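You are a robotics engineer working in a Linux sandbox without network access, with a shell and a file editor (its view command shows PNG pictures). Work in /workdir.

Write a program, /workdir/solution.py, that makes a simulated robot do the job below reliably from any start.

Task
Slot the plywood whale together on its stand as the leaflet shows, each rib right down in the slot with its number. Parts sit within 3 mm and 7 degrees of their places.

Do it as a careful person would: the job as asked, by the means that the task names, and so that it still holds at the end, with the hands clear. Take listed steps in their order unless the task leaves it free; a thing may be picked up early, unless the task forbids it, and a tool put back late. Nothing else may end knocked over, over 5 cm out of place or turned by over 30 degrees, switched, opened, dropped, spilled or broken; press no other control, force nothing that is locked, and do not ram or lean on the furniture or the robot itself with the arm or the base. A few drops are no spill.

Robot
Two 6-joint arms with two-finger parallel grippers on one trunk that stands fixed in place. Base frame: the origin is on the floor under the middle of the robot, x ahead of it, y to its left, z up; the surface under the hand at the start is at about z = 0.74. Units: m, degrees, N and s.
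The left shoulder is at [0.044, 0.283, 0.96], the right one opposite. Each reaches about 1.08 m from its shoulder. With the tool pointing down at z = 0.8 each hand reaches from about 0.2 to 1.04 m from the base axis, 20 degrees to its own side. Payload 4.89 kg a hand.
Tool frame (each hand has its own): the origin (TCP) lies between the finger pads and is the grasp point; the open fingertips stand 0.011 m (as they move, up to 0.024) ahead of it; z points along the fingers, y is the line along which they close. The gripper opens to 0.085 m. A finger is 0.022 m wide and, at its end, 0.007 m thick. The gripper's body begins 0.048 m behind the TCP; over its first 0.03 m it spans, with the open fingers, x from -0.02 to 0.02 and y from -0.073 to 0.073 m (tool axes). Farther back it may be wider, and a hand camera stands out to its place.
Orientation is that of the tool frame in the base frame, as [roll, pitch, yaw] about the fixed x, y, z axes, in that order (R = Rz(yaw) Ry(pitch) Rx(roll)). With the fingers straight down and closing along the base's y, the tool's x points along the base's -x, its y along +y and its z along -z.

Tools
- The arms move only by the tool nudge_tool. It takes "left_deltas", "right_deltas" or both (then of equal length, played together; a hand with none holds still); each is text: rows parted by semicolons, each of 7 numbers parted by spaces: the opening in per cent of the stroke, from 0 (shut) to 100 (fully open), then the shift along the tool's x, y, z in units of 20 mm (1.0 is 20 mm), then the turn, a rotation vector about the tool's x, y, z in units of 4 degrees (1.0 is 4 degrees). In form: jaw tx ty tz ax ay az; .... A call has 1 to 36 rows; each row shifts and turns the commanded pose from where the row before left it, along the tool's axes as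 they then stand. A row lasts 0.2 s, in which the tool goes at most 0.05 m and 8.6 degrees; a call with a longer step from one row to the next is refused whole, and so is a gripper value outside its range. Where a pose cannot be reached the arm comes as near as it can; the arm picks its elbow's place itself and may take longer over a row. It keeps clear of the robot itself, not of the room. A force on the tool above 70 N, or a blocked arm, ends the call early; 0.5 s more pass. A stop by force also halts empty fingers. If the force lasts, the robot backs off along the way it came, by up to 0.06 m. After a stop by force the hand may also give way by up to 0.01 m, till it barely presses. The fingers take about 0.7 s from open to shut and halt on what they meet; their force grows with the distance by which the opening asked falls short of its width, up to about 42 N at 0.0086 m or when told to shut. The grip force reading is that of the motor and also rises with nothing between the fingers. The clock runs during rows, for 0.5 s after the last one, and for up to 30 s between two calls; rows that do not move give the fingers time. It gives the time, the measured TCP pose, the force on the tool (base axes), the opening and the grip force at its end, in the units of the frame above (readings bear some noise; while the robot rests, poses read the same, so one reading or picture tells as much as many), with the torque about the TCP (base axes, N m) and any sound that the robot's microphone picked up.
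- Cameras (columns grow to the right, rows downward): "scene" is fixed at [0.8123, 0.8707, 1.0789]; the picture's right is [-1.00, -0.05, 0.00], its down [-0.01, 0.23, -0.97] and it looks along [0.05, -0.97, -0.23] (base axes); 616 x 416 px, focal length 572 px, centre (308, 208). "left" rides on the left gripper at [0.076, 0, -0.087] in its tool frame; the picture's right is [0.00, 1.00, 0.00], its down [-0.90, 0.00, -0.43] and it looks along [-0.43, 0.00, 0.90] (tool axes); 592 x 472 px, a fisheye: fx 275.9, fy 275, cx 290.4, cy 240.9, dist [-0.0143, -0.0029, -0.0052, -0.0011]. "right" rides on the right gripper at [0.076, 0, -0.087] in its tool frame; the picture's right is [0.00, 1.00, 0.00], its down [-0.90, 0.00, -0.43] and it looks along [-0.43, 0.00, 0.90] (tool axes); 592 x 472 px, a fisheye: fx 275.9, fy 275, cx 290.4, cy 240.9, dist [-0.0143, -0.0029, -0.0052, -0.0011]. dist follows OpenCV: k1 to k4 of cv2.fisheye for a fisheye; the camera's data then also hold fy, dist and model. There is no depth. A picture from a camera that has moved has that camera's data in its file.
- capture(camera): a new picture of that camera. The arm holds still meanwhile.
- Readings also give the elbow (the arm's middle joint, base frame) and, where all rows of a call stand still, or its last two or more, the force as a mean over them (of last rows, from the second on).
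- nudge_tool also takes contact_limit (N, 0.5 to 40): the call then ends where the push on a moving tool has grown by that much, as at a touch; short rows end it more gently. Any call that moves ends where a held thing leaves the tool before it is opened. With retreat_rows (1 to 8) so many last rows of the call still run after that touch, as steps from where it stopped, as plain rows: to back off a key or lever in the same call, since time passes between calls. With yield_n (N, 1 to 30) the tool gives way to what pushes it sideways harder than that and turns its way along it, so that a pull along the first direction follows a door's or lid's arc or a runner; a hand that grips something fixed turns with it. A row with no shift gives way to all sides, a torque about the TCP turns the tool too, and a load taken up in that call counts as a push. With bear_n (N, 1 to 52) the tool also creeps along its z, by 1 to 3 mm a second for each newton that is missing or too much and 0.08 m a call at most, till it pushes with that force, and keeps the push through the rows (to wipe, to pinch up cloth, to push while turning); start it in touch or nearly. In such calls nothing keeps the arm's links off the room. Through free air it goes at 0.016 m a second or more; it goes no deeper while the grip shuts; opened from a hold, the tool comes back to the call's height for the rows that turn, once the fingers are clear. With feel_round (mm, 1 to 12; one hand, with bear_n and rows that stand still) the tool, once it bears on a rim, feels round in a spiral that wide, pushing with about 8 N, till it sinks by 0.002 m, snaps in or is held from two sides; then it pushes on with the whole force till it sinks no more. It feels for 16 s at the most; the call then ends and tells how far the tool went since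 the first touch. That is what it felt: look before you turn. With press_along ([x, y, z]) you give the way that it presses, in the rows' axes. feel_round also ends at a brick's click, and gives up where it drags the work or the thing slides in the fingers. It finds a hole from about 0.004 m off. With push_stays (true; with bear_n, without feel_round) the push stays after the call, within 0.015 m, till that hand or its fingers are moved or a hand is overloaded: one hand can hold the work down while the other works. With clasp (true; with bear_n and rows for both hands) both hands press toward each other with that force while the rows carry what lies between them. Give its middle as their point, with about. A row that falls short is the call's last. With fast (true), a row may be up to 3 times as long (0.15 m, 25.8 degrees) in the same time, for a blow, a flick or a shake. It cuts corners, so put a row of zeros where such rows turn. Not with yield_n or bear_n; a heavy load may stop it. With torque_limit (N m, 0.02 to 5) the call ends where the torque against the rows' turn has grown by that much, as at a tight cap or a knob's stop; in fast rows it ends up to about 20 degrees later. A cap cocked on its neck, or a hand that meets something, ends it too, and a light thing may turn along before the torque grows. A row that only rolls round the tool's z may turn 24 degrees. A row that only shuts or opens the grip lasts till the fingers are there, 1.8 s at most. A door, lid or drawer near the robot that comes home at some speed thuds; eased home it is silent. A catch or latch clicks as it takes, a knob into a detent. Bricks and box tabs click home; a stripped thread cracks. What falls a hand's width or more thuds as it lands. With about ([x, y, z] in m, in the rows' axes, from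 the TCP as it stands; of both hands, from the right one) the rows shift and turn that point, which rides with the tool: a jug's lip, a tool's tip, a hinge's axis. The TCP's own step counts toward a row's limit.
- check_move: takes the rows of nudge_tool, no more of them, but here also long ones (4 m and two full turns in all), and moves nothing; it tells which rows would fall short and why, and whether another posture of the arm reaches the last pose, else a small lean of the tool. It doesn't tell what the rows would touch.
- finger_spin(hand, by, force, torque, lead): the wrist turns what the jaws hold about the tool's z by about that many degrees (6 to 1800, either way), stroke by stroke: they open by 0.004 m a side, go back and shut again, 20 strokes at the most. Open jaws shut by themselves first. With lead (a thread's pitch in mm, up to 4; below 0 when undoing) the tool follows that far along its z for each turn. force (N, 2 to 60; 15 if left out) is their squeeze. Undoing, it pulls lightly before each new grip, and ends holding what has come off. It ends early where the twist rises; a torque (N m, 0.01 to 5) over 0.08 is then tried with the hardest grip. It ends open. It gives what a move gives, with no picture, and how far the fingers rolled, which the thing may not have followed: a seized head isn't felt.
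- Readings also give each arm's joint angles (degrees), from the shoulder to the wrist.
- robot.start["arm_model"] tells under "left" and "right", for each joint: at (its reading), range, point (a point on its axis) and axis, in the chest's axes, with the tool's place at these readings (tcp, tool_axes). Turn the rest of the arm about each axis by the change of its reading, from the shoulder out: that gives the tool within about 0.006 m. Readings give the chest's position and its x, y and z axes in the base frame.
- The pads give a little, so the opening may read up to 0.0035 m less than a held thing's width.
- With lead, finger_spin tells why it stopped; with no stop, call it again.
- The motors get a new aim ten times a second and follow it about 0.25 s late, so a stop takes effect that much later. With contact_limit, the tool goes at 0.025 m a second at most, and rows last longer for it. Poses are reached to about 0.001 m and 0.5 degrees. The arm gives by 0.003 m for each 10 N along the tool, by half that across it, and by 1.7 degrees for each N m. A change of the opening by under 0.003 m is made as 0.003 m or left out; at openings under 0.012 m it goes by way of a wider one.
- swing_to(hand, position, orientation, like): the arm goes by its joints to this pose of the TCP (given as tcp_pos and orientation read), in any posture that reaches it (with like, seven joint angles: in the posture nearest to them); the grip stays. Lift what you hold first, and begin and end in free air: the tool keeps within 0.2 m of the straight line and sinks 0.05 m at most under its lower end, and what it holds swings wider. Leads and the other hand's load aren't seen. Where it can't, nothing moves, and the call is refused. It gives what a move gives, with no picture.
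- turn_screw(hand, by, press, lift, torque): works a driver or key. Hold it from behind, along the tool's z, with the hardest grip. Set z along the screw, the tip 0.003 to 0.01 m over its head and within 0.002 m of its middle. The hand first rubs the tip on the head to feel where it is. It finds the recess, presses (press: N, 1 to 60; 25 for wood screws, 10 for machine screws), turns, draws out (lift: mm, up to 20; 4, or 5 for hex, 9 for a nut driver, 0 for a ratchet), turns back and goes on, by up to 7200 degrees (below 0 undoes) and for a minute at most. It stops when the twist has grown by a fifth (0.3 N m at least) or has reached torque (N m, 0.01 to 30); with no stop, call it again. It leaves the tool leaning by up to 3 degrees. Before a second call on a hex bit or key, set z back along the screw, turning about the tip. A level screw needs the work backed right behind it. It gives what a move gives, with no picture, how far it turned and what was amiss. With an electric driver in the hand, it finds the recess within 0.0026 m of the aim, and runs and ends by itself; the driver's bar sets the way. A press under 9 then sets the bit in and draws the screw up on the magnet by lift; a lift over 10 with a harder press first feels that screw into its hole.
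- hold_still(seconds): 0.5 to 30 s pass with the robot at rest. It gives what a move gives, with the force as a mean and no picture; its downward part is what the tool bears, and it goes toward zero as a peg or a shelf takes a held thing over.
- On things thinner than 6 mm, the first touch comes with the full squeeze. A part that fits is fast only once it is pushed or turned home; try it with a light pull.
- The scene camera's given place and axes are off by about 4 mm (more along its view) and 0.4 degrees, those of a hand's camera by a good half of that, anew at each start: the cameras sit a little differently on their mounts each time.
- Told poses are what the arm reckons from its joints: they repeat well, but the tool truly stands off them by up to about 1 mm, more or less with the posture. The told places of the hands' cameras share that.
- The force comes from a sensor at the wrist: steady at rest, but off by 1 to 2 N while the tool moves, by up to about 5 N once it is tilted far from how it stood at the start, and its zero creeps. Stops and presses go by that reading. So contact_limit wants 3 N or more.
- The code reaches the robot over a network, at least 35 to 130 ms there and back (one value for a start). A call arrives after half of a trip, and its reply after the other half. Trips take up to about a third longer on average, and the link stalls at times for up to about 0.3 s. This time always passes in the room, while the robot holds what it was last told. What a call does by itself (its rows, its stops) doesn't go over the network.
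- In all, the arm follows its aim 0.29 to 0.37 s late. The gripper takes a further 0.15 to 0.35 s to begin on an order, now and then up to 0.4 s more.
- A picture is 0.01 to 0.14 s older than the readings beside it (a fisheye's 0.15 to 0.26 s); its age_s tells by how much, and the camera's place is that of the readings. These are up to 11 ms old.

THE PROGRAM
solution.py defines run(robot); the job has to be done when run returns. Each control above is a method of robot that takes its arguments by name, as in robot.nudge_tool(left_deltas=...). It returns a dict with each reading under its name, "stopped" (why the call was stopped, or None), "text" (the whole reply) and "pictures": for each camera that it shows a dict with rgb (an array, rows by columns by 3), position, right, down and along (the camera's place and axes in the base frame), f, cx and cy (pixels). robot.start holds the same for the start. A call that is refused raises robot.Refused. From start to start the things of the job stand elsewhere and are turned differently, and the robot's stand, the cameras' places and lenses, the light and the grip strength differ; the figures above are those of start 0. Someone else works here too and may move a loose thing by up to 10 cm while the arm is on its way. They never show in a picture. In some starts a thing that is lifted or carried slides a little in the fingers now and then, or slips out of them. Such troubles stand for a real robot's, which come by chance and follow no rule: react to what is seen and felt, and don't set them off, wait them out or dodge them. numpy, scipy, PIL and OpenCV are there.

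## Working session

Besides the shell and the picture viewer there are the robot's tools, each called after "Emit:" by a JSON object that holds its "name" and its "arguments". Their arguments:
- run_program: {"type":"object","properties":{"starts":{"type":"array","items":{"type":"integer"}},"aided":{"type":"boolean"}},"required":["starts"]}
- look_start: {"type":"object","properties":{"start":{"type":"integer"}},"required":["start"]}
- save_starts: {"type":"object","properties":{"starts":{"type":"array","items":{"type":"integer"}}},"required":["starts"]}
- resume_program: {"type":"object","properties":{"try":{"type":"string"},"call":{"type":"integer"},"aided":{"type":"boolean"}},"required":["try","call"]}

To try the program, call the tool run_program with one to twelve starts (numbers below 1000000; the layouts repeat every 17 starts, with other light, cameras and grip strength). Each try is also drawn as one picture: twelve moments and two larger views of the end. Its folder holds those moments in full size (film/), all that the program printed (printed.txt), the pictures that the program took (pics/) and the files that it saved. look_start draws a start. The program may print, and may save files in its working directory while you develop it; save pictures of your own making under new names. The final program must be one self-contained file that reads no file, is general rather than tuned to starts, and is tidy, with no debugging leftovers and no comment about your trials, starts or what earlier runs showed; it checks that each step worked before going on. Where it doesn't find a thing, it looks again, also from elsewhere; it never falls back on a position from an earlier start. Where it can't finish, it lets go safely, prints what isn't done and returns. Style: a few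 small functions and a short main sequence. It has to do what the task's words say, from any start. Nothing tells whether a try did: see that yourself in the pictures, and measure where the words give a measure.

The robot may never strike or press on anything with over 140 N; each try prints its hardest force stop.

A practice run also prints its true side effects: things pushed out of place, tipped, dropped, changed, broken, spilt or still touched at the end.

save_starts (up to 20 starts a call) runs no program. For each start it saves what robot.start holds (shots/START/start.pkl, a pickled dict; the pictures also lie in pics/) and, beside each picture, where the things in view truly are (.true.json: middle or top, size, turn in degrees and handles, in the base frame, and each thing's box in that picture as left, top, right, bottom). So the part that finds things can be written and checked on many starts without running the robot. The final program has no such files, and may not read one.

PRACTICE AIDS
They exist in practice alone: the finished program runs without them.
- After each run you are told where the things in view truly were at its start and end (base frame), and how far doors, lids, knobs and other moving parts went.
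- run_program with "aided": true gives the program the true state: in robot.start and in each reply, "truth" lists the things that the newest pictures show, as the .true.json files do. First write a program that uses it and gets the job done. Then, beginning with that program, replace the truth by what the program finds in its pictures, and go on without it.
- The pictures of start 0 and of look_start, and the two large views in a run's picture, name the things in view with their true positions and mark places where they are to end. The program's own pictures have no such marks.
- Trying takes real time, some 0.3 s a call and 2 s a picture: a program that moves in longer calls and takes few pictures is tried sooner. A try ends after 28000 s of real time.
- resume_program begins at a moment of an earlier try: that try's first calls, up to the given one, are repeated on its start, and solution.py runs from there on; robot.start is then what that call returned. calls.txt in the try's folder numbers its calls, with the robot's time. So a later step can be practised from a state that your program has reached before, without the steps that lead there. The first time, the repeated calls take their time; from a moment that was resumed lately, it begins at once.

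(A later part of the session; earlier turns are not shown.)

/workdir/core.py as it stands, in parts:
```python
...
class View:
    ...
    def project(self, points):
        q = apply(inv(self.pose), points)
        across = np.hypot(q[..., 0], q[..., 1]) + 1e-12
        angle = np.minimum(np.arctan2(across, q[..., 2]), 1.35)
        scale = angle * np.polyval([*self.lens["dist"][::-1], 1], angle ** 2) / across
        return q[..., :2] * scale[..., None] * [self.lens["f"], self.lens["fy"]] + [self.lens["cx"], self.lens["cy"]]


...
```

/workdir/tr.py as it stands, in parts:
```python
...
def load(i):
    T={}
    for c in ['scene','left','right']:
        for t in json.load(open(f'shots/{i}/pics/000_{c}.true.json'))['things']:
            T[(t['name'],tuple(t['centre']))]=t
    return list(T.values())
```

View /workdir/v/a.png

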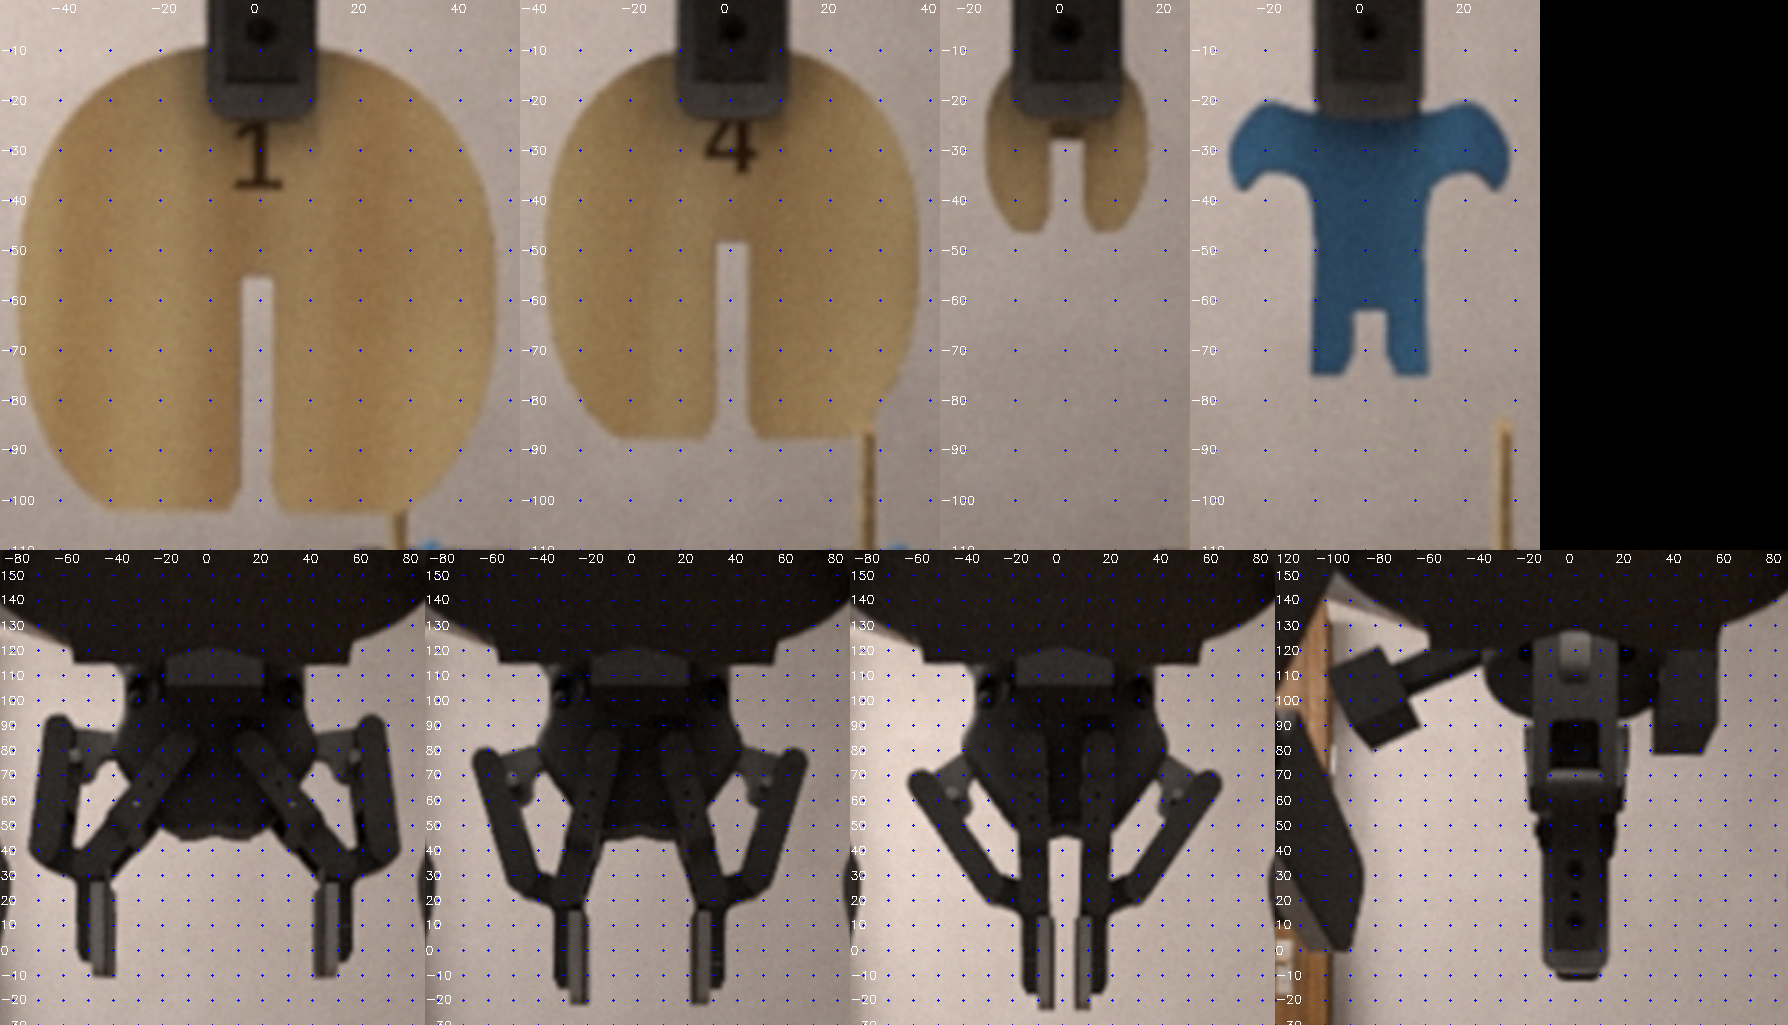

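```bash
cd /workdir; cat > t4.py <<'E'
from fit import *;from t2 import V1;import models as M
from scipy.optimize import least_squares
L=pickle.load(open('runs/007_start1/log.pkl','rb'))
def contour(i,half,zlo,zhi,L=L):
    # sub-pixel outline of the held part, on its middle plane
    l=L[i];v=V1(l);res=.0001;U,W=np.meshgrid(np.arange(-half,half,res),np.arange(zlo,zhi,res))
    P=l['hp']+np.stack([U,U*0-.003,W],-1);m=v.project(P).astype(np.float32)
    im=cv2.remap(v.rgb,m[...,0],m[...,1],cv2.INTER_CUBIC);return im,U,W
from scipy.ndimage import gaussian_filter
for i,w,h in((10,96,94),(14,74,78),(18,32,37),(8,96,94),(12,74,78)):
    im,U,W=contour(i,.055,-.11,-.005);b=gaussian_filter(im[...,2],3)
    thr=(np.median(b[:,:30])+np.median(b[abs(W+.0095+h/2e3)<.004][abs(U[abs(W+.0095+h/2e3)<.004]-w/3.2e3)<.002]))/2
    c=max(cv2.findContours((b<thr).astype(np.uint8),cv2.RETR_EXTERNAL,cv2.CHAIN_APPROX_NONE)[0],key=len)[:,0]
    u,z=U[c[:,1],c[:,0]]*1e3,W[c[:,1],c[:,0]]*1e3
    zb=np.median(z[(abs(abs(u)-8)<1.5)&(z<-.8*h)]);k=(abs(u)>12.5)&(z>zb+2)&(z<-9)&~((u>20)&(z<-80))
    def r(x): 
        u0,z0,a,bb,n=x;f=(abs((u[k]-u0)/a)**n+abs((z[k]-z0)/bb)**n)**(1/n);return (f-1)*a
    s=least_squares(r,[0,zb+.43*h,w/2,.57*h,2.4],loss='cauchy',f_scale=.3);u0,z0,a,bb,n=s.x
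    sl=(abs(u-u0)<5)&(z>zb+8)&(z<zb+h/2-3)
    print(w,h,'a %.2f b %.2f n %.2f centre above bottom %.2f (%.3f) top %.2f rms %.2f'%(a,bb,n,z0-zb,(z0-zb)/h,z0+bb-zb,np.median(abs(s.fun))),'slot',np.median(u[sl&(u>u0)])-u0,np.median(u[sl&(u<u0)])-u0,'end',np.median(z[(abs(u-u0)<1.5)&(z<-26)])-zb,'u0',u0.round(2))
    print('  chamfer',[(dz,np.min(abs(u-u0)[abs(z-zb-dz)<.1]).round(2)) for dz in(.7,1.5,3,4.5,6,8)])
im,U,W=contour(22,.035,-.08,-.005);b=gaussian_filter(im[...,0],3)
c=max(cv2.findContours((b<(np.median(b[:,:30])+45)/2).astype(np.uint8),cv2.RETR_EXTERNAL,cv2.CHAIN_APPROX_NONE)[0],key=len)
c=cv2.approxPolyDP(c,4,True)[:,0];print([(round(U[y,x]*1e3-.8,1),round(W[y,x]*1e3+75,1)) for x,y in c if 1].__repr__().replace('np.float64',''))
E
python3 t4.py | sed 's/np.float64//g'
```

```text
96 94 a 47.93 b 51.29 n 2.36 centre above bottom 43.33 (0.461) top 94.62 rms 0.07 slot 2.652194937225337 -3.1478050627748293 end 47.600000000001366 u0 -0.35
  chamfer [(0.7, (4.55)), (1.5, (3.85)), (3, (3.25)), (4.5, (2.65)), (6, (2.35)), (8, (2.15))]
74 78 a 37.47 b 43.22 n 2.34 centre above bottom 36.61 (0.469) top 79.84 rms 0.06 slot 2.5378722205597897 -3.162127779440374 end 39.90000000000114 u0 0.56
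  chamfer [(0.7, (4.64)), (1.5, (4.04)), (3, (3.24)), (4.5, (2.74)), (6, (2.44)), (8, (2.34))]
32 37 a 16.29 b 18.97 n 2.54 centre above bottom 17.37 (0.470) top 36.35 rms 0.05 slot 3.19854430558622 -3.2014556944139634 end 18.10000000000052 u0 0.3
  chamfer [(0.7, (5.0)), (1.5, (4.6)), (3, (3.7)), (4.5, (3.3)), (6, (3.2)), (8, (3.2))]
96 94 a 48.11 b 51.38 n 2.35 centre above bottom 43.29 (0.461) top 94.67 rms 0.06 slot 2.624349450950751 -3.175650549049415 end 46.90000000000134 u0 -0.12
  chamfer [(0.7, (3.92)), (1.5, (3.62)), (3, (3.22)), (4.5, (2.52)), (6, (2.32)), (8, (2.22))]
74 78 a 37.64 b 43.35 n 2.33 centre above bottom 36.55 (0.469) top 79.90 rms 0.06 slot 2.462902007302033 -3.2370979926981303 end 39.000000000001116 u0 0.84
  chamfer [(0.7, (4.66)), (1.5, (4.06)), (3, (3.36)), (4.5, (2.66)), (6, (2.46)), (8, (2.46))]
[((10.8), (-0.2)), ((6.2), (-0.2)), ((5.1), (0.4)), ((3.2), (4.6)), ((3.2), (11.9)), ((1.9), (12.9)), ((-1.9), (12.8)), ((-2.8), (12.2)), ((-3.1), (4.6)), ((-5.5), (0.2)), ((-10.3), (-0.2)), ((-11.6), (0.4)), ((-10.8), (26.2)), ((-12.3), (36.7)), ((-14.8), (39.5)), ((-18.4), (40.6)), ((-20.7), (40.5)), ((-24.2), (37.4)), ((-25.4), (37.1)), ((-26.6), (38.1)), ((-27.7), (41.0)), ((-27.5), (46.7)), ((-25.5), (50.3)), ((-22.3), (53.7)), ((-18.7), (54.6)), ((-12.7), (52.8)), ((-10.9), (53.3)), ((-11.2), (69.9)), ((11.0), (69.9)), ((10.6), (53.2)), ((12.3), (52.8)), ((18.5), (54.6)), ((21.1), (54.4)), ((25.0), (51.3)), ((27.9), (46.0)), ((27.9), (40.7)), ((25.8), (37.1)), ((24.3), (37.2)), ((21.4), (40.0)), ((19.0), (40.5)), ((14.9), (39.4)), ((12.4), (37.0)), ((11.4), (32.6)), ((11.0), (26.0)), ((12.0), (1.5))]
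```

```bash
cd /workdir; ls -la; wc -l *.py; cat core.py
```

```text
total 38800
drwxr-xr-x  8 agent agent     4096 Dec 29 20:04 .
drwxr-xr-x 22 root  root      4096 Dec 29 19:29 ..
drwxr-xr-x  2 agent agent     4096 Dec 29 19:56 __pycache__
-rw-r--r--  1 agent agent     3281 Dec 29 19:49 ba.py
-rw-r--r--  1 agent agent     1766 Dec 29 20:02 body.py
-rw-r--r--  1 agent agent 39628784 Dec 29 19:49 cal4.pkl
-rw-r--r--  1 agent agent     7104 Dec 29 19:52 core.py
-rw-r--r--  1 agent agent     2823 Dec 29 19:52 fit.py
-rw-r--r--  1 agent agent     1411 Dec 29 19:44 kin.py
-rw-r--r--  1 agent agent     2096 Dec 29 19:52 models.py
-rw-r--r--  1 agent agent     2318 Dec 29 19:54 mot.py
drwxr-xr-x  2 agent agent     4096 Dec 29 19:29 pics
-rw-r--r--  1 agent agent     1116 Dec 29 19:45 reach.py
-rw-r--r--  1 agent agent     1449 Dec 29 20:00 reach2.py
-rw-r--r--  1 agent agent     1638 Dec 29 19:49 rect.py
drwxr-xr-x  8 agent agent     4096 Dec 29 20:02 runs
drwxr-xr-x 19 agent agent     4096 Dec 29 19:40 shots
-rw-r--r--  1 agent agent     1766 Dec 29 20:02 solution.py
drwxr-xr-x  3 agent agent     4096 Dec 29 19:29 start0
-rw-r--r--  1 agent agent      640 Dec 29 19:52 t1.py
-rw-r--r--  1 agent agent      567 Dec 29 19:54 t2.py
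-rw-r--r--  1 agent agent     1275 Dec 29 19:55 t3.py
-rw-r--r--  1 agent agent     1989 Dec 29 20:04 t4.py
-rw-r--r--  1 agent agent      247 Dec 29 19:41 tr.py
drwxr-xr-x  2 agent agent     4096 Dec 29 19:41 v
   58 ba.py
   36 body.py
  151 core.py
   48 fit.py
   27 kin.py
   26 models.py
   41 mot.py
   19 reach.py
   30 reach2.py
   28 rect.py
   36 solution.py
   11 t1.py
   10 t2.py
   22 t3.py
   24 t4.py
    7 tr.py
  574 total
import cv2
import numpy as np
from scipy.ndimage import gaussian_filter1d
from scipy.spatial.transform import Rotation

MM = 1e-3
TABLE = 0.74
inv, norm = np.linalg.inv, np.linalg.norm


def shift(x=0.0, y=0.0, z=0.0):
    pose = np.eye(4)
    pose[:3, 3] = x, y, z
    return pose


def turn(x=0.0, y=0.0, z=0.0):
    """A pose turned by a rotation vector in degrees."""
    pose = np.eye(4)
    pose[:3, :3] = Rotation.from_rotvec([x, y, z], degrees=True).as_matrix()
    return pose


def twist(step):
    """The pose for three shifts in mm and a rotation vector in degrees."""
    return shift(*np.multiply(step[:3], MM)) @ turn(*step[3:])


def untwist(pose):
    return np.r_[pose[:3, 3] / MM, Rotation.from_matrix(pose[:3, :3]).as_rotvec(degrees=True)]


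def apply(pose, points):
    return points @ pose[:3, :3].T + pose[:3, 3]


def unit(vectors):
    return vectors / (norm(vectors, axis=-1, keepdims=True) + 1e-12)


class Plate:
    """An outline in the x-y plane (mm), with holes, drawn out along z."""

    def __init__(self, outline, thick=6.0, holes=(), creases=False):
        self.loops = [np.array(loop, float) * MM for loop in (outline, *holes)]
        self.half = thick * MM / 2
        self.low = np.r_[self.loops[0].min(0), -self.half]
        self.high = np.r_[self.loops[0].max(0), self.half]
        self.mask = np.zeros(((self.high - self.low)[1::-1] / 2e-4 + 2).astype(int), np.uint8)
        cv2.fillPoly(self.mask, [np.int32((loop - self.low[:2]) / 2e-4 * 16) for loop in self.loops], 1, shift=4)
        rows = [row for k, loop in enumerate(self.loops) for row in self.sample(loop, k > 0, creases)]
        self.points, self.along, self.side_a, self.side_b = (np.array(column) for column in list(zip(*rows))[:4])
        self.crease = np.array([row[4] for row in rows])

    def sample(self, loop, hole, creases):
        """Points on the edges: place, direction, the two faces' normals, and if it shows between them."""
        loop = np.c_[loop, np.zeros(len(loop))]
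        sides = np.roll(loop, -1, 0) - loop
        sense = np.sign(np.cross(loop, sides)[:, 2].sum()) * (-1 if hole else 1)
        z = np.array([0, 0, 1.0])
        outward = np.cross(unit(sides), z) * sense
        for k, (corner, side) in enumerate(zip(loop, sides)):
            count = int(np.ceil(norm(side) / (3 * MM if creases and not hole else 2 * MM)))
            for share in (np.arange(count) + 0.5) / count:
                for face in (z, -z):
                    yield corner + share * side + face * self.half, unit(side), face, outward[k], creases or hole
            count = int(np.ceil(self.half / (1.5 * MM)))
            for share in (np.arange(count) + 0.5) / count:
                yield corner + z * self.half * (2 * share - 1), z, outward[k - 1], outward[k], False

    def hit(self, eye, rays):
        """How far each ray (own axes) goes till it enters the plate; infinite if it misses."""
        with np.errstate(divide="ignore", invalid="ignore"):
            ends = (np.array([self.low, self.high])[:, None] - eye) / rays
        near, far = np.maximum(ends.min(0).max(1), 0), ends.max(0).min(1)
        depth = np.full(len(rays), np.inf)
        through = np.flatnonzero(far > near)
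        if len(through):
            steps = near[through, None] + (far - near)[through, None] * np.linspace(0.001, 0.999, 24)
            cells = ((eye[:2] + steps[..., None] * rays[through, None, :2] - self.low[:2]) / 2e-4 + 0.5).astype(int)
            depth[through] = np.where(self.mask[cells[..., 1], cells[..., 0]], steps, np.inf).min(1)
        return depth


class View:
    """A fisheye picture with the pose of its camera."""

    def __init__(self, picture, pose):
        self.lens, self.pose = picture, pose
        self.rgb = picture["rgb"].astype(np.float32)

    def project(self, points):
        q = apply(inv(self.pose), points)
        across = np.hypot(q[..., 0], q[..., 1]) + 1e-12
        angle = np.minimum(np.arctan2(across, q[..., 2]), 1.35)
        scale = angle * np.polyval([*self.lens["dist"][::-1], 1], angle ** 2) / across
        return q[..., :2] * scale[..., None] * [self.lens["f"], self.lens["fy"]] + [self.lens["cx"], self.lens["cy"]]


def pick(image, pixels):
    """Samples of an image at pixel places; zero outside it."""
    flat = pixels.reshape(-1, 2).astype(np.float32)
    flat = np.resize(flat, (len(flat) // 1024 + 1, 1024, 2))
    values = cv2.remap(image, flat, None, cv2.INTER_LINEAR).reshape(-1, *image.shape[2:])
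    return values[:pixels[..., 0].size].reshape(*pixels.shape[:-1], *image.shape[2:])


def first_hit(eye, rays, scene):
    depths = [plate.hit(apply(inv(pose), eye), rays @ pose[:3, :3]) for plate, pose in scene]
    return np.min(depths, 0)


def seen_edges(view, plate, pose, scene):
    """The plate's edge points that show in the view, with their outward normals in the picture."""
    eye = view.pose[:3, 3]
    sight = unit(apply(inv(pose), eye) - plate.points)
    a, b = (sight * plate.side_a).sum(1), (sight * plate.side_b).sum(1)
    chosen = np.flatnonzero(((a * b < 0) | (plate.crease & (a > 0) & (b > 0))) & (abs((sight * plate.along).sum(1)) < 0.95))
    points = apply(pose, plate.points[chosen])
    along = plate.along[chosen] @ pose[:3, :3].T
    outward = np.where((a * b < 0)[chosen, None], plate.side_a[chosen] + plate.side_b[chosen], plate.side_b[chosen] * np.sign(1)) @ pose[:3, :3].T
    across = unit(np.cross(along, points - eye))
    across *= np.sign((across * outward).sum(1))[:, None]
    reach = norm(points - eye, axis=1)
    pixels = view.project(points)
    tangent = unit(view.project(points + along * 1e-4) - pixels)
    normal = tangent[:, ::-1] * [1, -1]
    normal *= np.sign(((view.project(points + across * 1e-4) - pixels) * normal).sum(1))[:, None]
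    good = pick(view.clear, pixels) > 0.99
    for side in (-1, 1):
        good &= first_hit(eye, unit(points + side * across * reach[:, None] * 0.007 - eye), scene) > reach - 0.004
    return chosen[good], pixels[good], normal[good]


def edge_strength(view, pixels, normals, span):
    """Colour change across each edge, sampled every half pixel out to +-span."""
    offsets = np.arange(-span - 2, span + 2.1, 0.5)
    tangents = normals[:, ::-1] * [1, -1]
    spots = (pixels[:, None, None] + offsets[:, None, None] * normals[:, None, None]
             + np.array([-1.5, 0, 1.5])[:, None] * tangents[:, None, None])
    slope = gaussian_filter1d(pick(view.rgb, spots).mean(2), 1.6, axis=1, order=1)
    return offsets[4:-4], norm(slope, axis=2)[:, 4:-4]


def nearest_edges(offsets, strength, width):
    """For each sample the likeliest edge: its offset in pixels and a weight."""
    left, mid, right = strength[:, :-2], strength[:, 1:-1], strength[:, 2:]
    score = mid * ((mid >= left) & (mid > right)) * np.exp(-0.5 * (offsets[1:-1] / width) ** 2)
    at = np.arange(len(score)), score.argmax(1)
    fine = 0.25 * (left[at] - right[at]) / np.minimum(left[at] - 2 * mid[at] + right[at], -1e-6)
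    return offsets[1:-1][at[1]] + np.clip(fine, -0.25, 0.25), (score[at] > 0) * mid[at] ** 2 / (mid[at] ** 2 + 2.0 ** 2)
```

```bash
cd /workdir; cat fit.py; cat models.py; cat kin.py; cat mot.py; cat tr.py; cat t2.py
```

```text
from core import *
import pickle
np.set_printoptions(precision=2,suppress=True,linewidth=200)
CLEAR=np.zeros((472,592),np.float32);cv2.circle(CLEAR,(290,241),278,1,-1);CLEAR[:4]=0
cv2.fillPoly(CLEAR,[np.array([(0,472),(0,330),(150,330),(190,268),(225,275),(195,395),(395,395),(365,275),(400,268),(440,330),(592,330),(592,472)])],0)
def mkview(pic):
    T=np.eye(4);u,_,vt=np.linalg.svd(np.array([pic['right'],pic['down'],pic['along']]).T);T[:3,:3]=u@vt;T[:3,3]=pic['position']
    v=View(pic,T);v.clear=CLEAR;return v
def measure(v,plate,pose,scene,span):
    idx,px,nm=seen_edges(v,plate,pose,scene+[(plate,pose)])
    if len(idx)==0: return idx,px,nm,np.zeros(0),np.zeros(0)
    off,w=nearest_edges(*edge_strength(v,px,nm,span),span/2)
    return idx,px,nm,off,w
def fit(views,plate,pose,scene=[],spans=(8,6,4,3,2,2),prior=[5,5,5,3,3,3],free=0):
    p0=pose.copy()
    for span in spans:
        Js,rs,ws=[],[],[]
        for v in views:
            idx,px,nm,off,w=measure(v,plate,pose,scene,span)
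            P=plate.points[idx]
            Js.append(np.array([((v.project(apply(pose@twist(e*.01),P))-px)*nm).sum(1)/.01 for e in np.eye(6)]).T);rs.append(off);ws.append(w)
        J,r,w=np.vstack(Js),np.concatenate(rs),np.concatenate(ws);x=np.zeros(6);x0=untwist(inv(p0)@pose);Pi=np.diag(1/np.square(prior))
        for it in range(6):
            W=w/(1+((r-J@x)/(span*.25))**2)**2
            x=np.linalg.solve(J.T@(J*W[:,None])+Pi,J.T@(W*r)-Pi@x0)
        pose=pose@twist(x)
    return pose,(len(r),(w*(abs(r)<1)).mean().round(2),np.median(abs(r)).round(2))
def draw(v,items,k=3,crop=True):
    im=cv2.resize(v.lens['rgb'][...,::-1],None,fx=k,fy=k,interpolation=cv2.INTER_CUBIC);A=[]
    for plate,pose in items:
        idx,px,nm,off,w=measure(v,plate,pose,[i for i in items if i[0] is not plate],3);A.append(px)
        for p,o,n,ww in zip(px,off,nm,w): cv2.circle(im,tuple(np.int32(((p+.5)*k-.5)*16)),16,(0,255,0) if abs(o)<.7 and ww>.3 else (0,0,255),-1,shift=4)
    A=np.vstack(A)*k
    if crop and len(A): lo=np.maximum(A.min(0)-30,0).astype(int);hi=(A.max(0)+30).astype(int);im=im[lo[1]:hi[1],lo[0]:hi[0]]
    return im[::-1,::-1]
def sheet(ims,W=1900):
    rows=[];cur=[]
    for im in ims:
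        if cur and sum(i.shape[1] for i in cur)+im.shape[1]>W: rows.append(cur);cur=[]
        cur.append(im)
    rows.append(cur);out=np.zeros((sum(max(i.shape[0] for i in r) for r in rows),max(sum(i.shape[1] for i in r) for r in rows),3),np.uint8);y=0
    for r in rows:
        x=0
        for i in r: out[y:y+i.shape[0],x:x+i.shape[1]]=i;x+=i.shape[1]
        y+=max(i.shape[0] for i in r)
    return out
def upright(x,y,z,yaw): return shift(x,y,z)@turn(z=yaw)@turn(x=90)
def show(T): return str((T[:3,3]*1e3).round(2))+' yaw %.2f'%np.degrees(np.arctan2(T[1,0],T[0,0]))+' zrow '+str(np.degrees(T[2,:3]).round(2))
from core import *
def mirrored(half):
    return half+[(-x,y) for x,y in half[::-1] if x]
def box(x0,x1,y0,y1): return [(x0,y0),(x1,y0),(x1,y1),(x0,y1)]
def rib(w,h,n=2.6):
    t=np.radians(np.arange(-90,91,6.))
    x,y=w/2*np.cos(t).clip(0)**(2/n),h/2*np.sign(t)*abs(np.sin(t))**(2/n)
    return mirrored([(3.15,0),(3.15,-h/2+6),(5,-h/2)]+[(a,b) for a,b in zip(x,y) if a>6]+[(0,h/2)])
RIBS=[(96,94),(89,90),(81.5,85),(74,78),(67,71),(60,64),(53,58),(46,51),(39,44),(32,37)]
post=mirrored([(10,-16),(12,-12),(12,0),(23,0),(23,4),(16,22),(14,66),(12,69),(5,69),(3.15,63),(3.15,56)])
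def rounded(a,b,r):
    t=np.radians(np.arange(0,91,15.));q=np.c_[a-r+r*np.cos(t),b-r+r*np.sin(t)]
    return np.r_[q,q[::-1]*[-1,1],-q,q[::-1]*[1,-1]]
stand=Plate(rounded(135,52,20),24,[box(s-3.2,s+3.2,-12.2,12.2) for s in(-91,91)],True)
# traced in the holder, tail down
raw=[(-184,64),(-183,50),(-179,37),(-172,26),(-162,18),(-150,13),(-130,9.5),(-114.5,8),(-112.4,14),(-111.4,39.6),(-105.2,39.4),(-106.2,14),(-104.6,7.5),(-80,6),(-40,6),(0,7.5),(30,10),(50,13),(68,16.5),(70.3,22),(70.5,28),(76.7,27.8),(76.5,22),(78,19),(100,26),(120,33),(140,42),(158,52),(172,64),(181,76),(187,88),(187,91),(182,91.3),(182.2,101),(180.3,105),(166.5,105.5),(164.2,102),(164,92),(157,92.5),(154,85),(148,78),(140,71),(130,66.5),(120.5,65)]
bot=[(114.3,47),(88,42),(61.8,39),(35.8,38),(9.7,39.5),(-16,42.5),(-42,46.7),(-68,51),(-93.8,55.5),(-119.7,59),(-146,86.5)]
top=[(64.5,63.5),(63.3,63),(63,63.6),(64.5,66),(68.5,71),(74.5,77),(81,84.5),(88.5,92.5),(96,99.5),(102.5,105),(105,103)]
for (x,y),(ta,tb) in zip(bot,top):
    k=.045;f=lambda d,v:(x+d+k*(v-y),v)
    raw+=[f(5,ta),f(3.15,min(ta,tb)-5),f(3.15,y),f(-3.15,y),f(-3.15,min(ta,tb)-5),f(-5,tb)]
raw+=[(-160,100),(-170,93),(-178,83),(-182.5,73)]
raw=np.array([p for p in raw if p!=(120.5,65)])-[-17.5,33.7]
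a=np.radians(3.0);spine=raw@np.array([[np.cos(a),np.sin(a)],[-np.sin(a),np.cos(a)]])
fl=[(0,-21),(10,-19.8),(20,-15.7),(30,-10),(40,-1),(48,10),(53,20),(56,37),(45,32),(34,29),(20,28),(12,26.3),(0,20.5)]
fluke=Plate(mirrored(fl),6,[box(-3.15,3.15,-9.15,9.15)])
import numpy as np,pickle
from scipy.spatial.transform import Rotation as Rot
from scipy.optimize import least_squares
np.set_printoptions(precision=4,suppress=True,linewidth=200)
def fk(m,q,chest=np.array([0,0,.96])):
    R=np.eye(3);t=np.zeros(3)
    for i in range(7):
        a=np.array(m['axis'][i]);n=np.linalg.norm(a)
        if n<.5: continue
        Ri=Rot.from_rotvec(a/n*np.radians(q[i]-m['at'][i])).as_matrix();p=np.array(m['point'][i])
        t=t+R@(p-Ri@p);R=R@Ri
    return R@np.array(m['tcp'])+t+chest,R@np.array(m['tool_axes']).T
def down(yaw,pitch=0,roll=0):
    return Rot.from_euler('z',yaw,degrees=True).as_matrix()@np.diag([-1.,1,-1])@Rot.from_euler('yx',[pitch,roll],degrees=True).as_matrix()
def ik(side,p,R,flip=1):
    s=1 if side=='left' else -1
    B=np.array([.06,.42*s,.96]);z=R[:,2];W=p-.242*z-B
    rho=np.hypot(*W[:2]);az=np.arctan2(W[1],W[0])+s*np.arcsin(.134/rho)
    er=np.array([np.cos(az),np.sin(az),0]);n=np.array([-np.sin(az),np.cos(az),0])
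    a=np.cross(z,n);a*=flip/np.linalg.norm(a)
    W4=W-.1*a;r,h=W4@er,W4[2];d=np.hypot(r,h)
    c=np.clip((d*d-.425**2-.392**2)/(2*.425*.392),-1,1);q4=np.arccos(c)
    q2=np.arctan2(r,h)-np.arctan2(.392*np.sin(q4),.425+.392*np.cos(q4))
    q5=q2+q4-np.arctan2(-a[2],a@er)
    q6=np.arccos(np.clip(-s*z@n,-1,1))*flip
    y0=np.cross(a,z);q7=np.arctan2(-R[:,1]@a,R[:,1]@y0)
    return .817-d,np.degrees([-s*az,q2,0,q4,q5,q6,s*q7])
import numpy as np, pickle, time, os
from scipy.spatial.transform import Rotation as Rot
np.set_printoptions(precision=4,suppress=True,linewidth=200)
import sys;sys.path.insert(0,'/workdir')
from kin import ik
def down(yaw,pitch=0,roll=0):
    return Rot.from_euler('z',yaw,degrees=True).as_matrix()@np.diag([-1.,1,-1])@Rot.from_euler('yx',[pitch,roll],degrees=True).as_matrix()
class Arm:
    def __init__(s,robot,side,log):
        s.r=robot;s.side=side;s.jaw=100;s.quiet=False;s.log=log;s.read(robot.start);s.cp=s.p.copy();s.cR=s.R.copy()
    def read(s,o):
        s.o=o;s.p=np.array(o[s.side+'_tcp_pos']);s.R=Rot.from_euler('xyz',o[s.side+'_orientation'],degrees=True).as_matrix()
        s.f=np.array(o[s.side+'_wrist_force']);s.m=np.array(o[s.side+'_moment']);s.w=o[s.side+'_width']
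    def rows(s,p,R,jaw,step=.04,turn=7):
        dv=Rot.from_matrix(s.cR.T@R).as_rotvec()
        n=int(max(1,np.ceil(np.linalg.norm(p-s.cp)/step),np.ceil(np.degrees(np.linalg.norm(dv))/turn)))
        out=[]
        for i in range(n):
            Ri=s.cR@Rot.from_rotvec(dv*i/n).as_matrix()
            out.append([jaw,*(Ri.T@(p-s.cp)/n/.02),*(np.degrees(dv)/n/4)])
        s.cp=np.array(p,float);s.cR=R.copy()
        return out
    def play(s,rows,**k):
        for i in range(0,len(rows),36):
            o=s.r.nudge_tool(**{s.side+'_deltas':';'.join(' '.join('%.5f'%v for v in r) for r in rows[i:i+36])},**k)
            s.read(o)
            if o['stopped']: print('STOP',o['stopped'][:90]);s.cp=s.p.copy();s.cR=s.R.copy();break
        return o
    def go(s,p=None,R=None,jaw=None,step=.04,wait=0,**k):
        if jaw is not None:s.jaw=jaw
        p=s.cp if p is None else np.array(p,float);R=s.cR if R is None else R
        m,q=ik(s.side,p,R)
        if m<.002 or abs(q[6])>172: print('UNREACHABLE',p,m,q);return None
        o=s.play(s.rows(p,R,s.jaw,step)+[[s.jaw,0,0,0,0,0,0]]*wait,**k)
        s.quiet or print(s.side[0],o['clock'],s.p,'err mm',((s.p-p)*1e3).round(1),'deg',np.degrees(Rot.from_matrix(s.R@R.T).as_rotvec()).round(2),'F',s.f,'M',s.m,'w',s.w)
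        return o
    def snap(s,name,cam=None):
        cam=cam or s.side
        o=s.r.capture(camera=cam)
        s.log.append(dict(name=name,p=s.p,R=s.R,w=s.w,cam=cam,pic=o['pictures'][cam],o={k:v for k,v in o.items() if k!='pictures'}))
        return o
import json,glob,numpy as np
def load(i):
    T={}
    for c in ['scene','left','right']:
        for t in json.load(open(f'shots/{i}/pics/000_{c}.true.json'))['things']:
            T[(t['name'],tuple(t['centre']))]=t
    return list(T.values())
from fit import *;import models as M
from rect import plane,ticks
H={'left':[1.93,-0.039,-2.09,-0.28,-0.263,0.07],'right':[-0.586,-0.174,-3.515,-0.415,0.243,0.134]}
def V1(l):
    v=mkview(l['pic']);v.pose=v.pose@twist(H[l['cam']]);p=v.pose
    v.lens=dict(v.lens,position=p[:3,3],right=p[:3,0],down=p[:3,1],along=p[:3,2]);return v
if __name__=='__main__':
    L=pickle.load(open('runs/005_start1/log.pkl','rb'))
    ur=(-.04,.04);vr=(-.09,.07);res=.0002
    cv2.imwrite('v/a.png',ticks(plane(V1(L[6]).lens,L[4]['p']-[0,.003,0],[1,0,0],[0,0,1],ur,vr,res),ur,vr,res))
```

```bash
cd /workdir; cat rect.py; cat body.py; ls shots/0 shots/0/pics; cat shots/0/pics/000_left.true.json | head -80; cat shots/0/pics/000_left.json
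```

```text
import numpy as np,cv2,pickle
def proj(pic,P):
    R=np.array([pic['right'],pic['down'],pic['along']]);q=(P-pic['position'])@R.T
    if 'dist' not in pic: return np.stack([pic['cx']+pic['f']*q[...,0]/q[...,2],pic['cy']+pic['f']*q[...,1]/q[...,2]],-1)
    r=np.hypot(q[...,0],q[...,1])+1e-12;t=np.arctan2(r,q[...,2]);k=pic['dist'];t2=t*t
    d=t*(1+t2*(k[0]+t2*(k[1]+t2*(k[2]+t2*k[3]))))/r
    return np.stack([pic['cx']+pic['f']*d*q[...,0],pic['cy']+pic['fy']*d*q[...,1]],-1)
def plane(pic,o,u,v,ur,vr,res):
    U,V=np.meshgrid(np.arange(ur[0],ur[1],res),np.arange(vr[1],vr[0],-res))
    P=np.array(o)+U[...,None]*np.array(u)+V[...,None]*np.array(v)
    m=proj(pic,P).astype(np.float32)
    return cv2.remap(np.ascontiguousarray(pic['rgb'][...,::-1]),m[...,0],m[...,1],cv2.INTER_CUBIC)
def pin(pic,f=500,w=1000,h=800):
    return plane(pic,pic['position']+pic['along'],pic['right'],-pic['down'],(-w/2/f,w/2/f),(-h/2/f,h/2/f),1/f)
def grid(ims,n):
    ims=list(ims)
    while len(ims)%n: ims.append(ims[0]*0)
    return np.vstack([np.hstack(ims[i:i+n]) for i in range(0,len(ims),n)])
def ticks(im,ur,vr,res,step=.01):
    im=im.copy()
    for u in np.arange(np.ceil(ur[0]/step-1e-6),ur[1]/step)*step:
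        x=int(round((u-ur[0])/res))
        for v in np.arange(np.ceil(vr[0]/step-1e-6),vr[1]/step)*step:
            cv2.circle(im,(x,int(round((vr[1]-v)/res))),1,(255,0,0),-1)
        if round(u/step)%2==0: cv2.putText(im,'%d'%round(u*1e3),(x-10,12),0,.4,(255,255,255))
    for v in np.arange(np.ceil(vr[0]/step-1e-6),vr[1]/step)*step:
        cv2.putText(im,'%d'%round(v*1e3),(0,int((vr[1]-v)/res)+4),0,.4,(255,255,255))
    return im
import sys;sys.path.insert(0,'/workdir')
from mot import *
def run(robot):
    log=[];L=Arm(robot,'left',log);R=Arm(robot,'right',log)
    try: main(robot,L,R)
    finally: pickle.dump(log,open('log.pkl','wb'))
def main(robot,L,R):
    L.quiet=R.quiet=True
    def both(name):
        o=R.snap(name);L.log[-1].update(hp=L.p,hR=L.R,hw=L.w)
    R.go([.62,-.2,.98],down(90,-40))
    R.go([.62,-.06,.93],down(90,-60),wait=3)
    L.go([.62,.2,1.],down(-90))
    for j in (100,50,10):
        L.go([.62,.08,.93],down(-90),jaw=j,wait=3);both('grip%d'%j);L.snap('own%d'%j)
    L.go([.62,.08,.93],down(0),jaw=100,wait=3);both('side')
    for name,x,y,top in(('rib1',.8315,.278,.84),('rib4',.7515,.182,.824),('rib10',.680,.236,.783),('spout',.676,.169,.812)):
        z=top+.010
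        L.go([x,y,.93],down(-93),jaw=25)
        L.go([x,y,z],step=.02,wait=2);L.snap('pre'+name);L.go(jaw=0,wait=1)
        L.go([x,y,.97],step=.02)
        L.go([.62,.03,.98],down(0),wait=3);both(name);L.snap('own'+name)
        L.go([.62,.03,.96],down(0),wait=3);both(name)
        L.go([x,y,.97],down(-93));L.go([x,y,z+.02],wait=1);L.go([x,y,z+.001],step=.004,contact_limit=4);L.go(jaw=25);L.go([x,y,.93]);L.cp=L.p.copy()
    R.go([.55,-.4,1.05],down(0))
    L.quiet=False
    L.go([.88,.04,.95],down(89.6,30),jaw=30)
    p=np.array([.9092,.038,.822])
    L.go(p+[0,.02,.035],wait=2);L.snap('prespine')
    L.go(p,step=.02,wait=2);L.snap('prespine');L.go(jaw=0,wait=1)
    L.go(p+[0,0,.03],step=.01,wait=2);L.snap('ownspine')
    L.go([.8,.06,.98]);L.go([.70,.12,1.],down(0,30),wait=3);L.snap('ownspine')
    R.go([.66,-.2,.98],down(90,-40))
    for x in (.72,.64,.80,.86):
        R.go([x,-.0,.96],down(90,-60),wait=3);both('spine')
    R.go([.75,-.12,.96],down(90,-60),wait=3);both('spine')
shots/0:
pics
start.pkl

shots/0/pics:
000_left.json
000_left.png
000_left.true.json
000_right.json
000_right.png
000_right.true.json
000_scene.json
000_scene.png
000_scene.true.json
{"time_s": 0.0, "things": [{"name": "whale stand", "centre": [0.818, -0.063, 0.752], "size": [0.27, 0.104, 0.024], "yaw": -94.0, "tilt": 0, "foot_top_z": [0.74, 0.764], "box": [73, 244, 207, 311]}, {"name": "forked post", "centre": [0.736, 0.323, 0.788], "size": [0.006, 0.046, 0.085], "yaw": -12.0, "tilt": 0, "foot_top_z": [0.746, 0.831], "box": [348, 232, 388, 266]}, {"name": "forked post", "centre": [0.675, -0.324, 0.788], "size": [0.006, 0.046, 0.085], "yaw": 15.0, "tilt": 0, "foot_top_z": [0.746, 0.831], "box": [3, 205, 34, 227]}, {"name": "whale spine", "centre": [0.972, 0.002, 0.798], "size": [0.37, 0.006, 0.11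], "yaw": -87.0, "tilt": 3, "foot_top_z": [0.733, 0.864], "box": [181, 340, 273, 385]}, {"name": "whale rib", "centre": [0.878, 0.269, 0.793], "size": [0.006, 0.096, 0.094], "yaw": -12.0, "tilt": 0, "foot_top_z": [0.746, 0.84], "box": [293, 307, 354, 351]}, {"name": "whale rib", "centre": [0.843, -0.369, 0.791], "size": [0.006, 0.089, 0.09], "yaw": 15.0, "tilt": 0, "foot_top_z": [0.746, 0.836], "box": [16, 269, 51, 306]}, {"name": "whale rib", "centre": [0.745, -0.295, 0.788], "size": [0.006, 0.081, 0.085], "yaw": 15.0, "tilt": 0, "foot_top_z": [0.746, 0.831], "box": [18, 234, 52, 262]}, {"name": "whale rib", "centre": [0.783, 0.187, 0.785], "size": [0.006, 0.074, 0.078], "yaw": -12.0, "tilt": 0, "foot_top_z": [0.746, 0.824], "box": [243, 259, 296, 294]}, {"name": "whale rib", "centre": [0.815, -0.266, 0.782], "size": [0.006, 0.067, 0.071], "yaw": 15.0, "tilt": 0, "foot_top_z": [0.746, 0.817], "box": [40, 264, 71, 292]}, {"name": "whale rib", "centre": [0.855, 0.163, 0.778], "size": [0.006, 0.06, 0.064], "yaw": -12.0, "tilt": 0, "foot_top_z": [0.746, 0.81], "box": [237, 297, 276, 326]}, {"name": "whale rib", "centre": [0.772, -0.396, 0.775], "size": [0.006, 0.053, 0.058], "yaw": 15.0, "tilt": 0, "foot_top_z": [0.746, 0.804], "box": [11, 246, 30, 265]}, {"name": "whale rib", "centre": [0.806, 0.29, 0.771], "size": [0.006, 0.046, 0.051], "yaw": -12.0, "tilt": 0, "foot_top_z": [0.746, 0.797], "box": [323, 272, 355, 295]}, {"name": "whale rib", "centre": [0.699, -0.411, 0.768], "size": [0.006, 0.039, 0.044], "yaw": 15.0, "tilt": 0, "foot_top_z": [0.746, 0.79], "box": [4, 218, 18, 230]}, {"name": "whale rib", "centre": [0.721, 0.252, 0.764], "size": [0.006, 0.032, 0.037], "yaw": -12.0, "tilt": 0, "foot_top_z": [0.746, 0.783], "box": [304, 222, 328, 236]}, {"name": "water spout",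 "centre": [0.706, 0.186, 0.779], "size": [0.006, 0.056, 0.066], "yaw": -12.0, "tilt": 0, "foot_top_z": [0.746, 0.812], "box": [245, 213, 289, 234]}, {"name": "tail fluke", "centre": [0.963, -0.313, 0.757], "size": [0.058, 0.112, 0.006], "yaw": -13.0, "tilt": 0, "foot_top_z": [0.754, 0.76], "box": [57, 309, 91, 338]}]}{"position": [0.5756, 0.2168, 1.111], "right": [0.0007, 1.0, -0.0004], "down": [0.902, -0.0004, 0.4317], "along": [0.4317, -0.0006, -0.902], "f": 275.9, "cx": 290.4, "cy": 240.9, "fy": 275.0, "dist": [-0.0143, -0.0029, -0.0052, -0.0011], "model": "fisheye", "age_s": 0.194}
```

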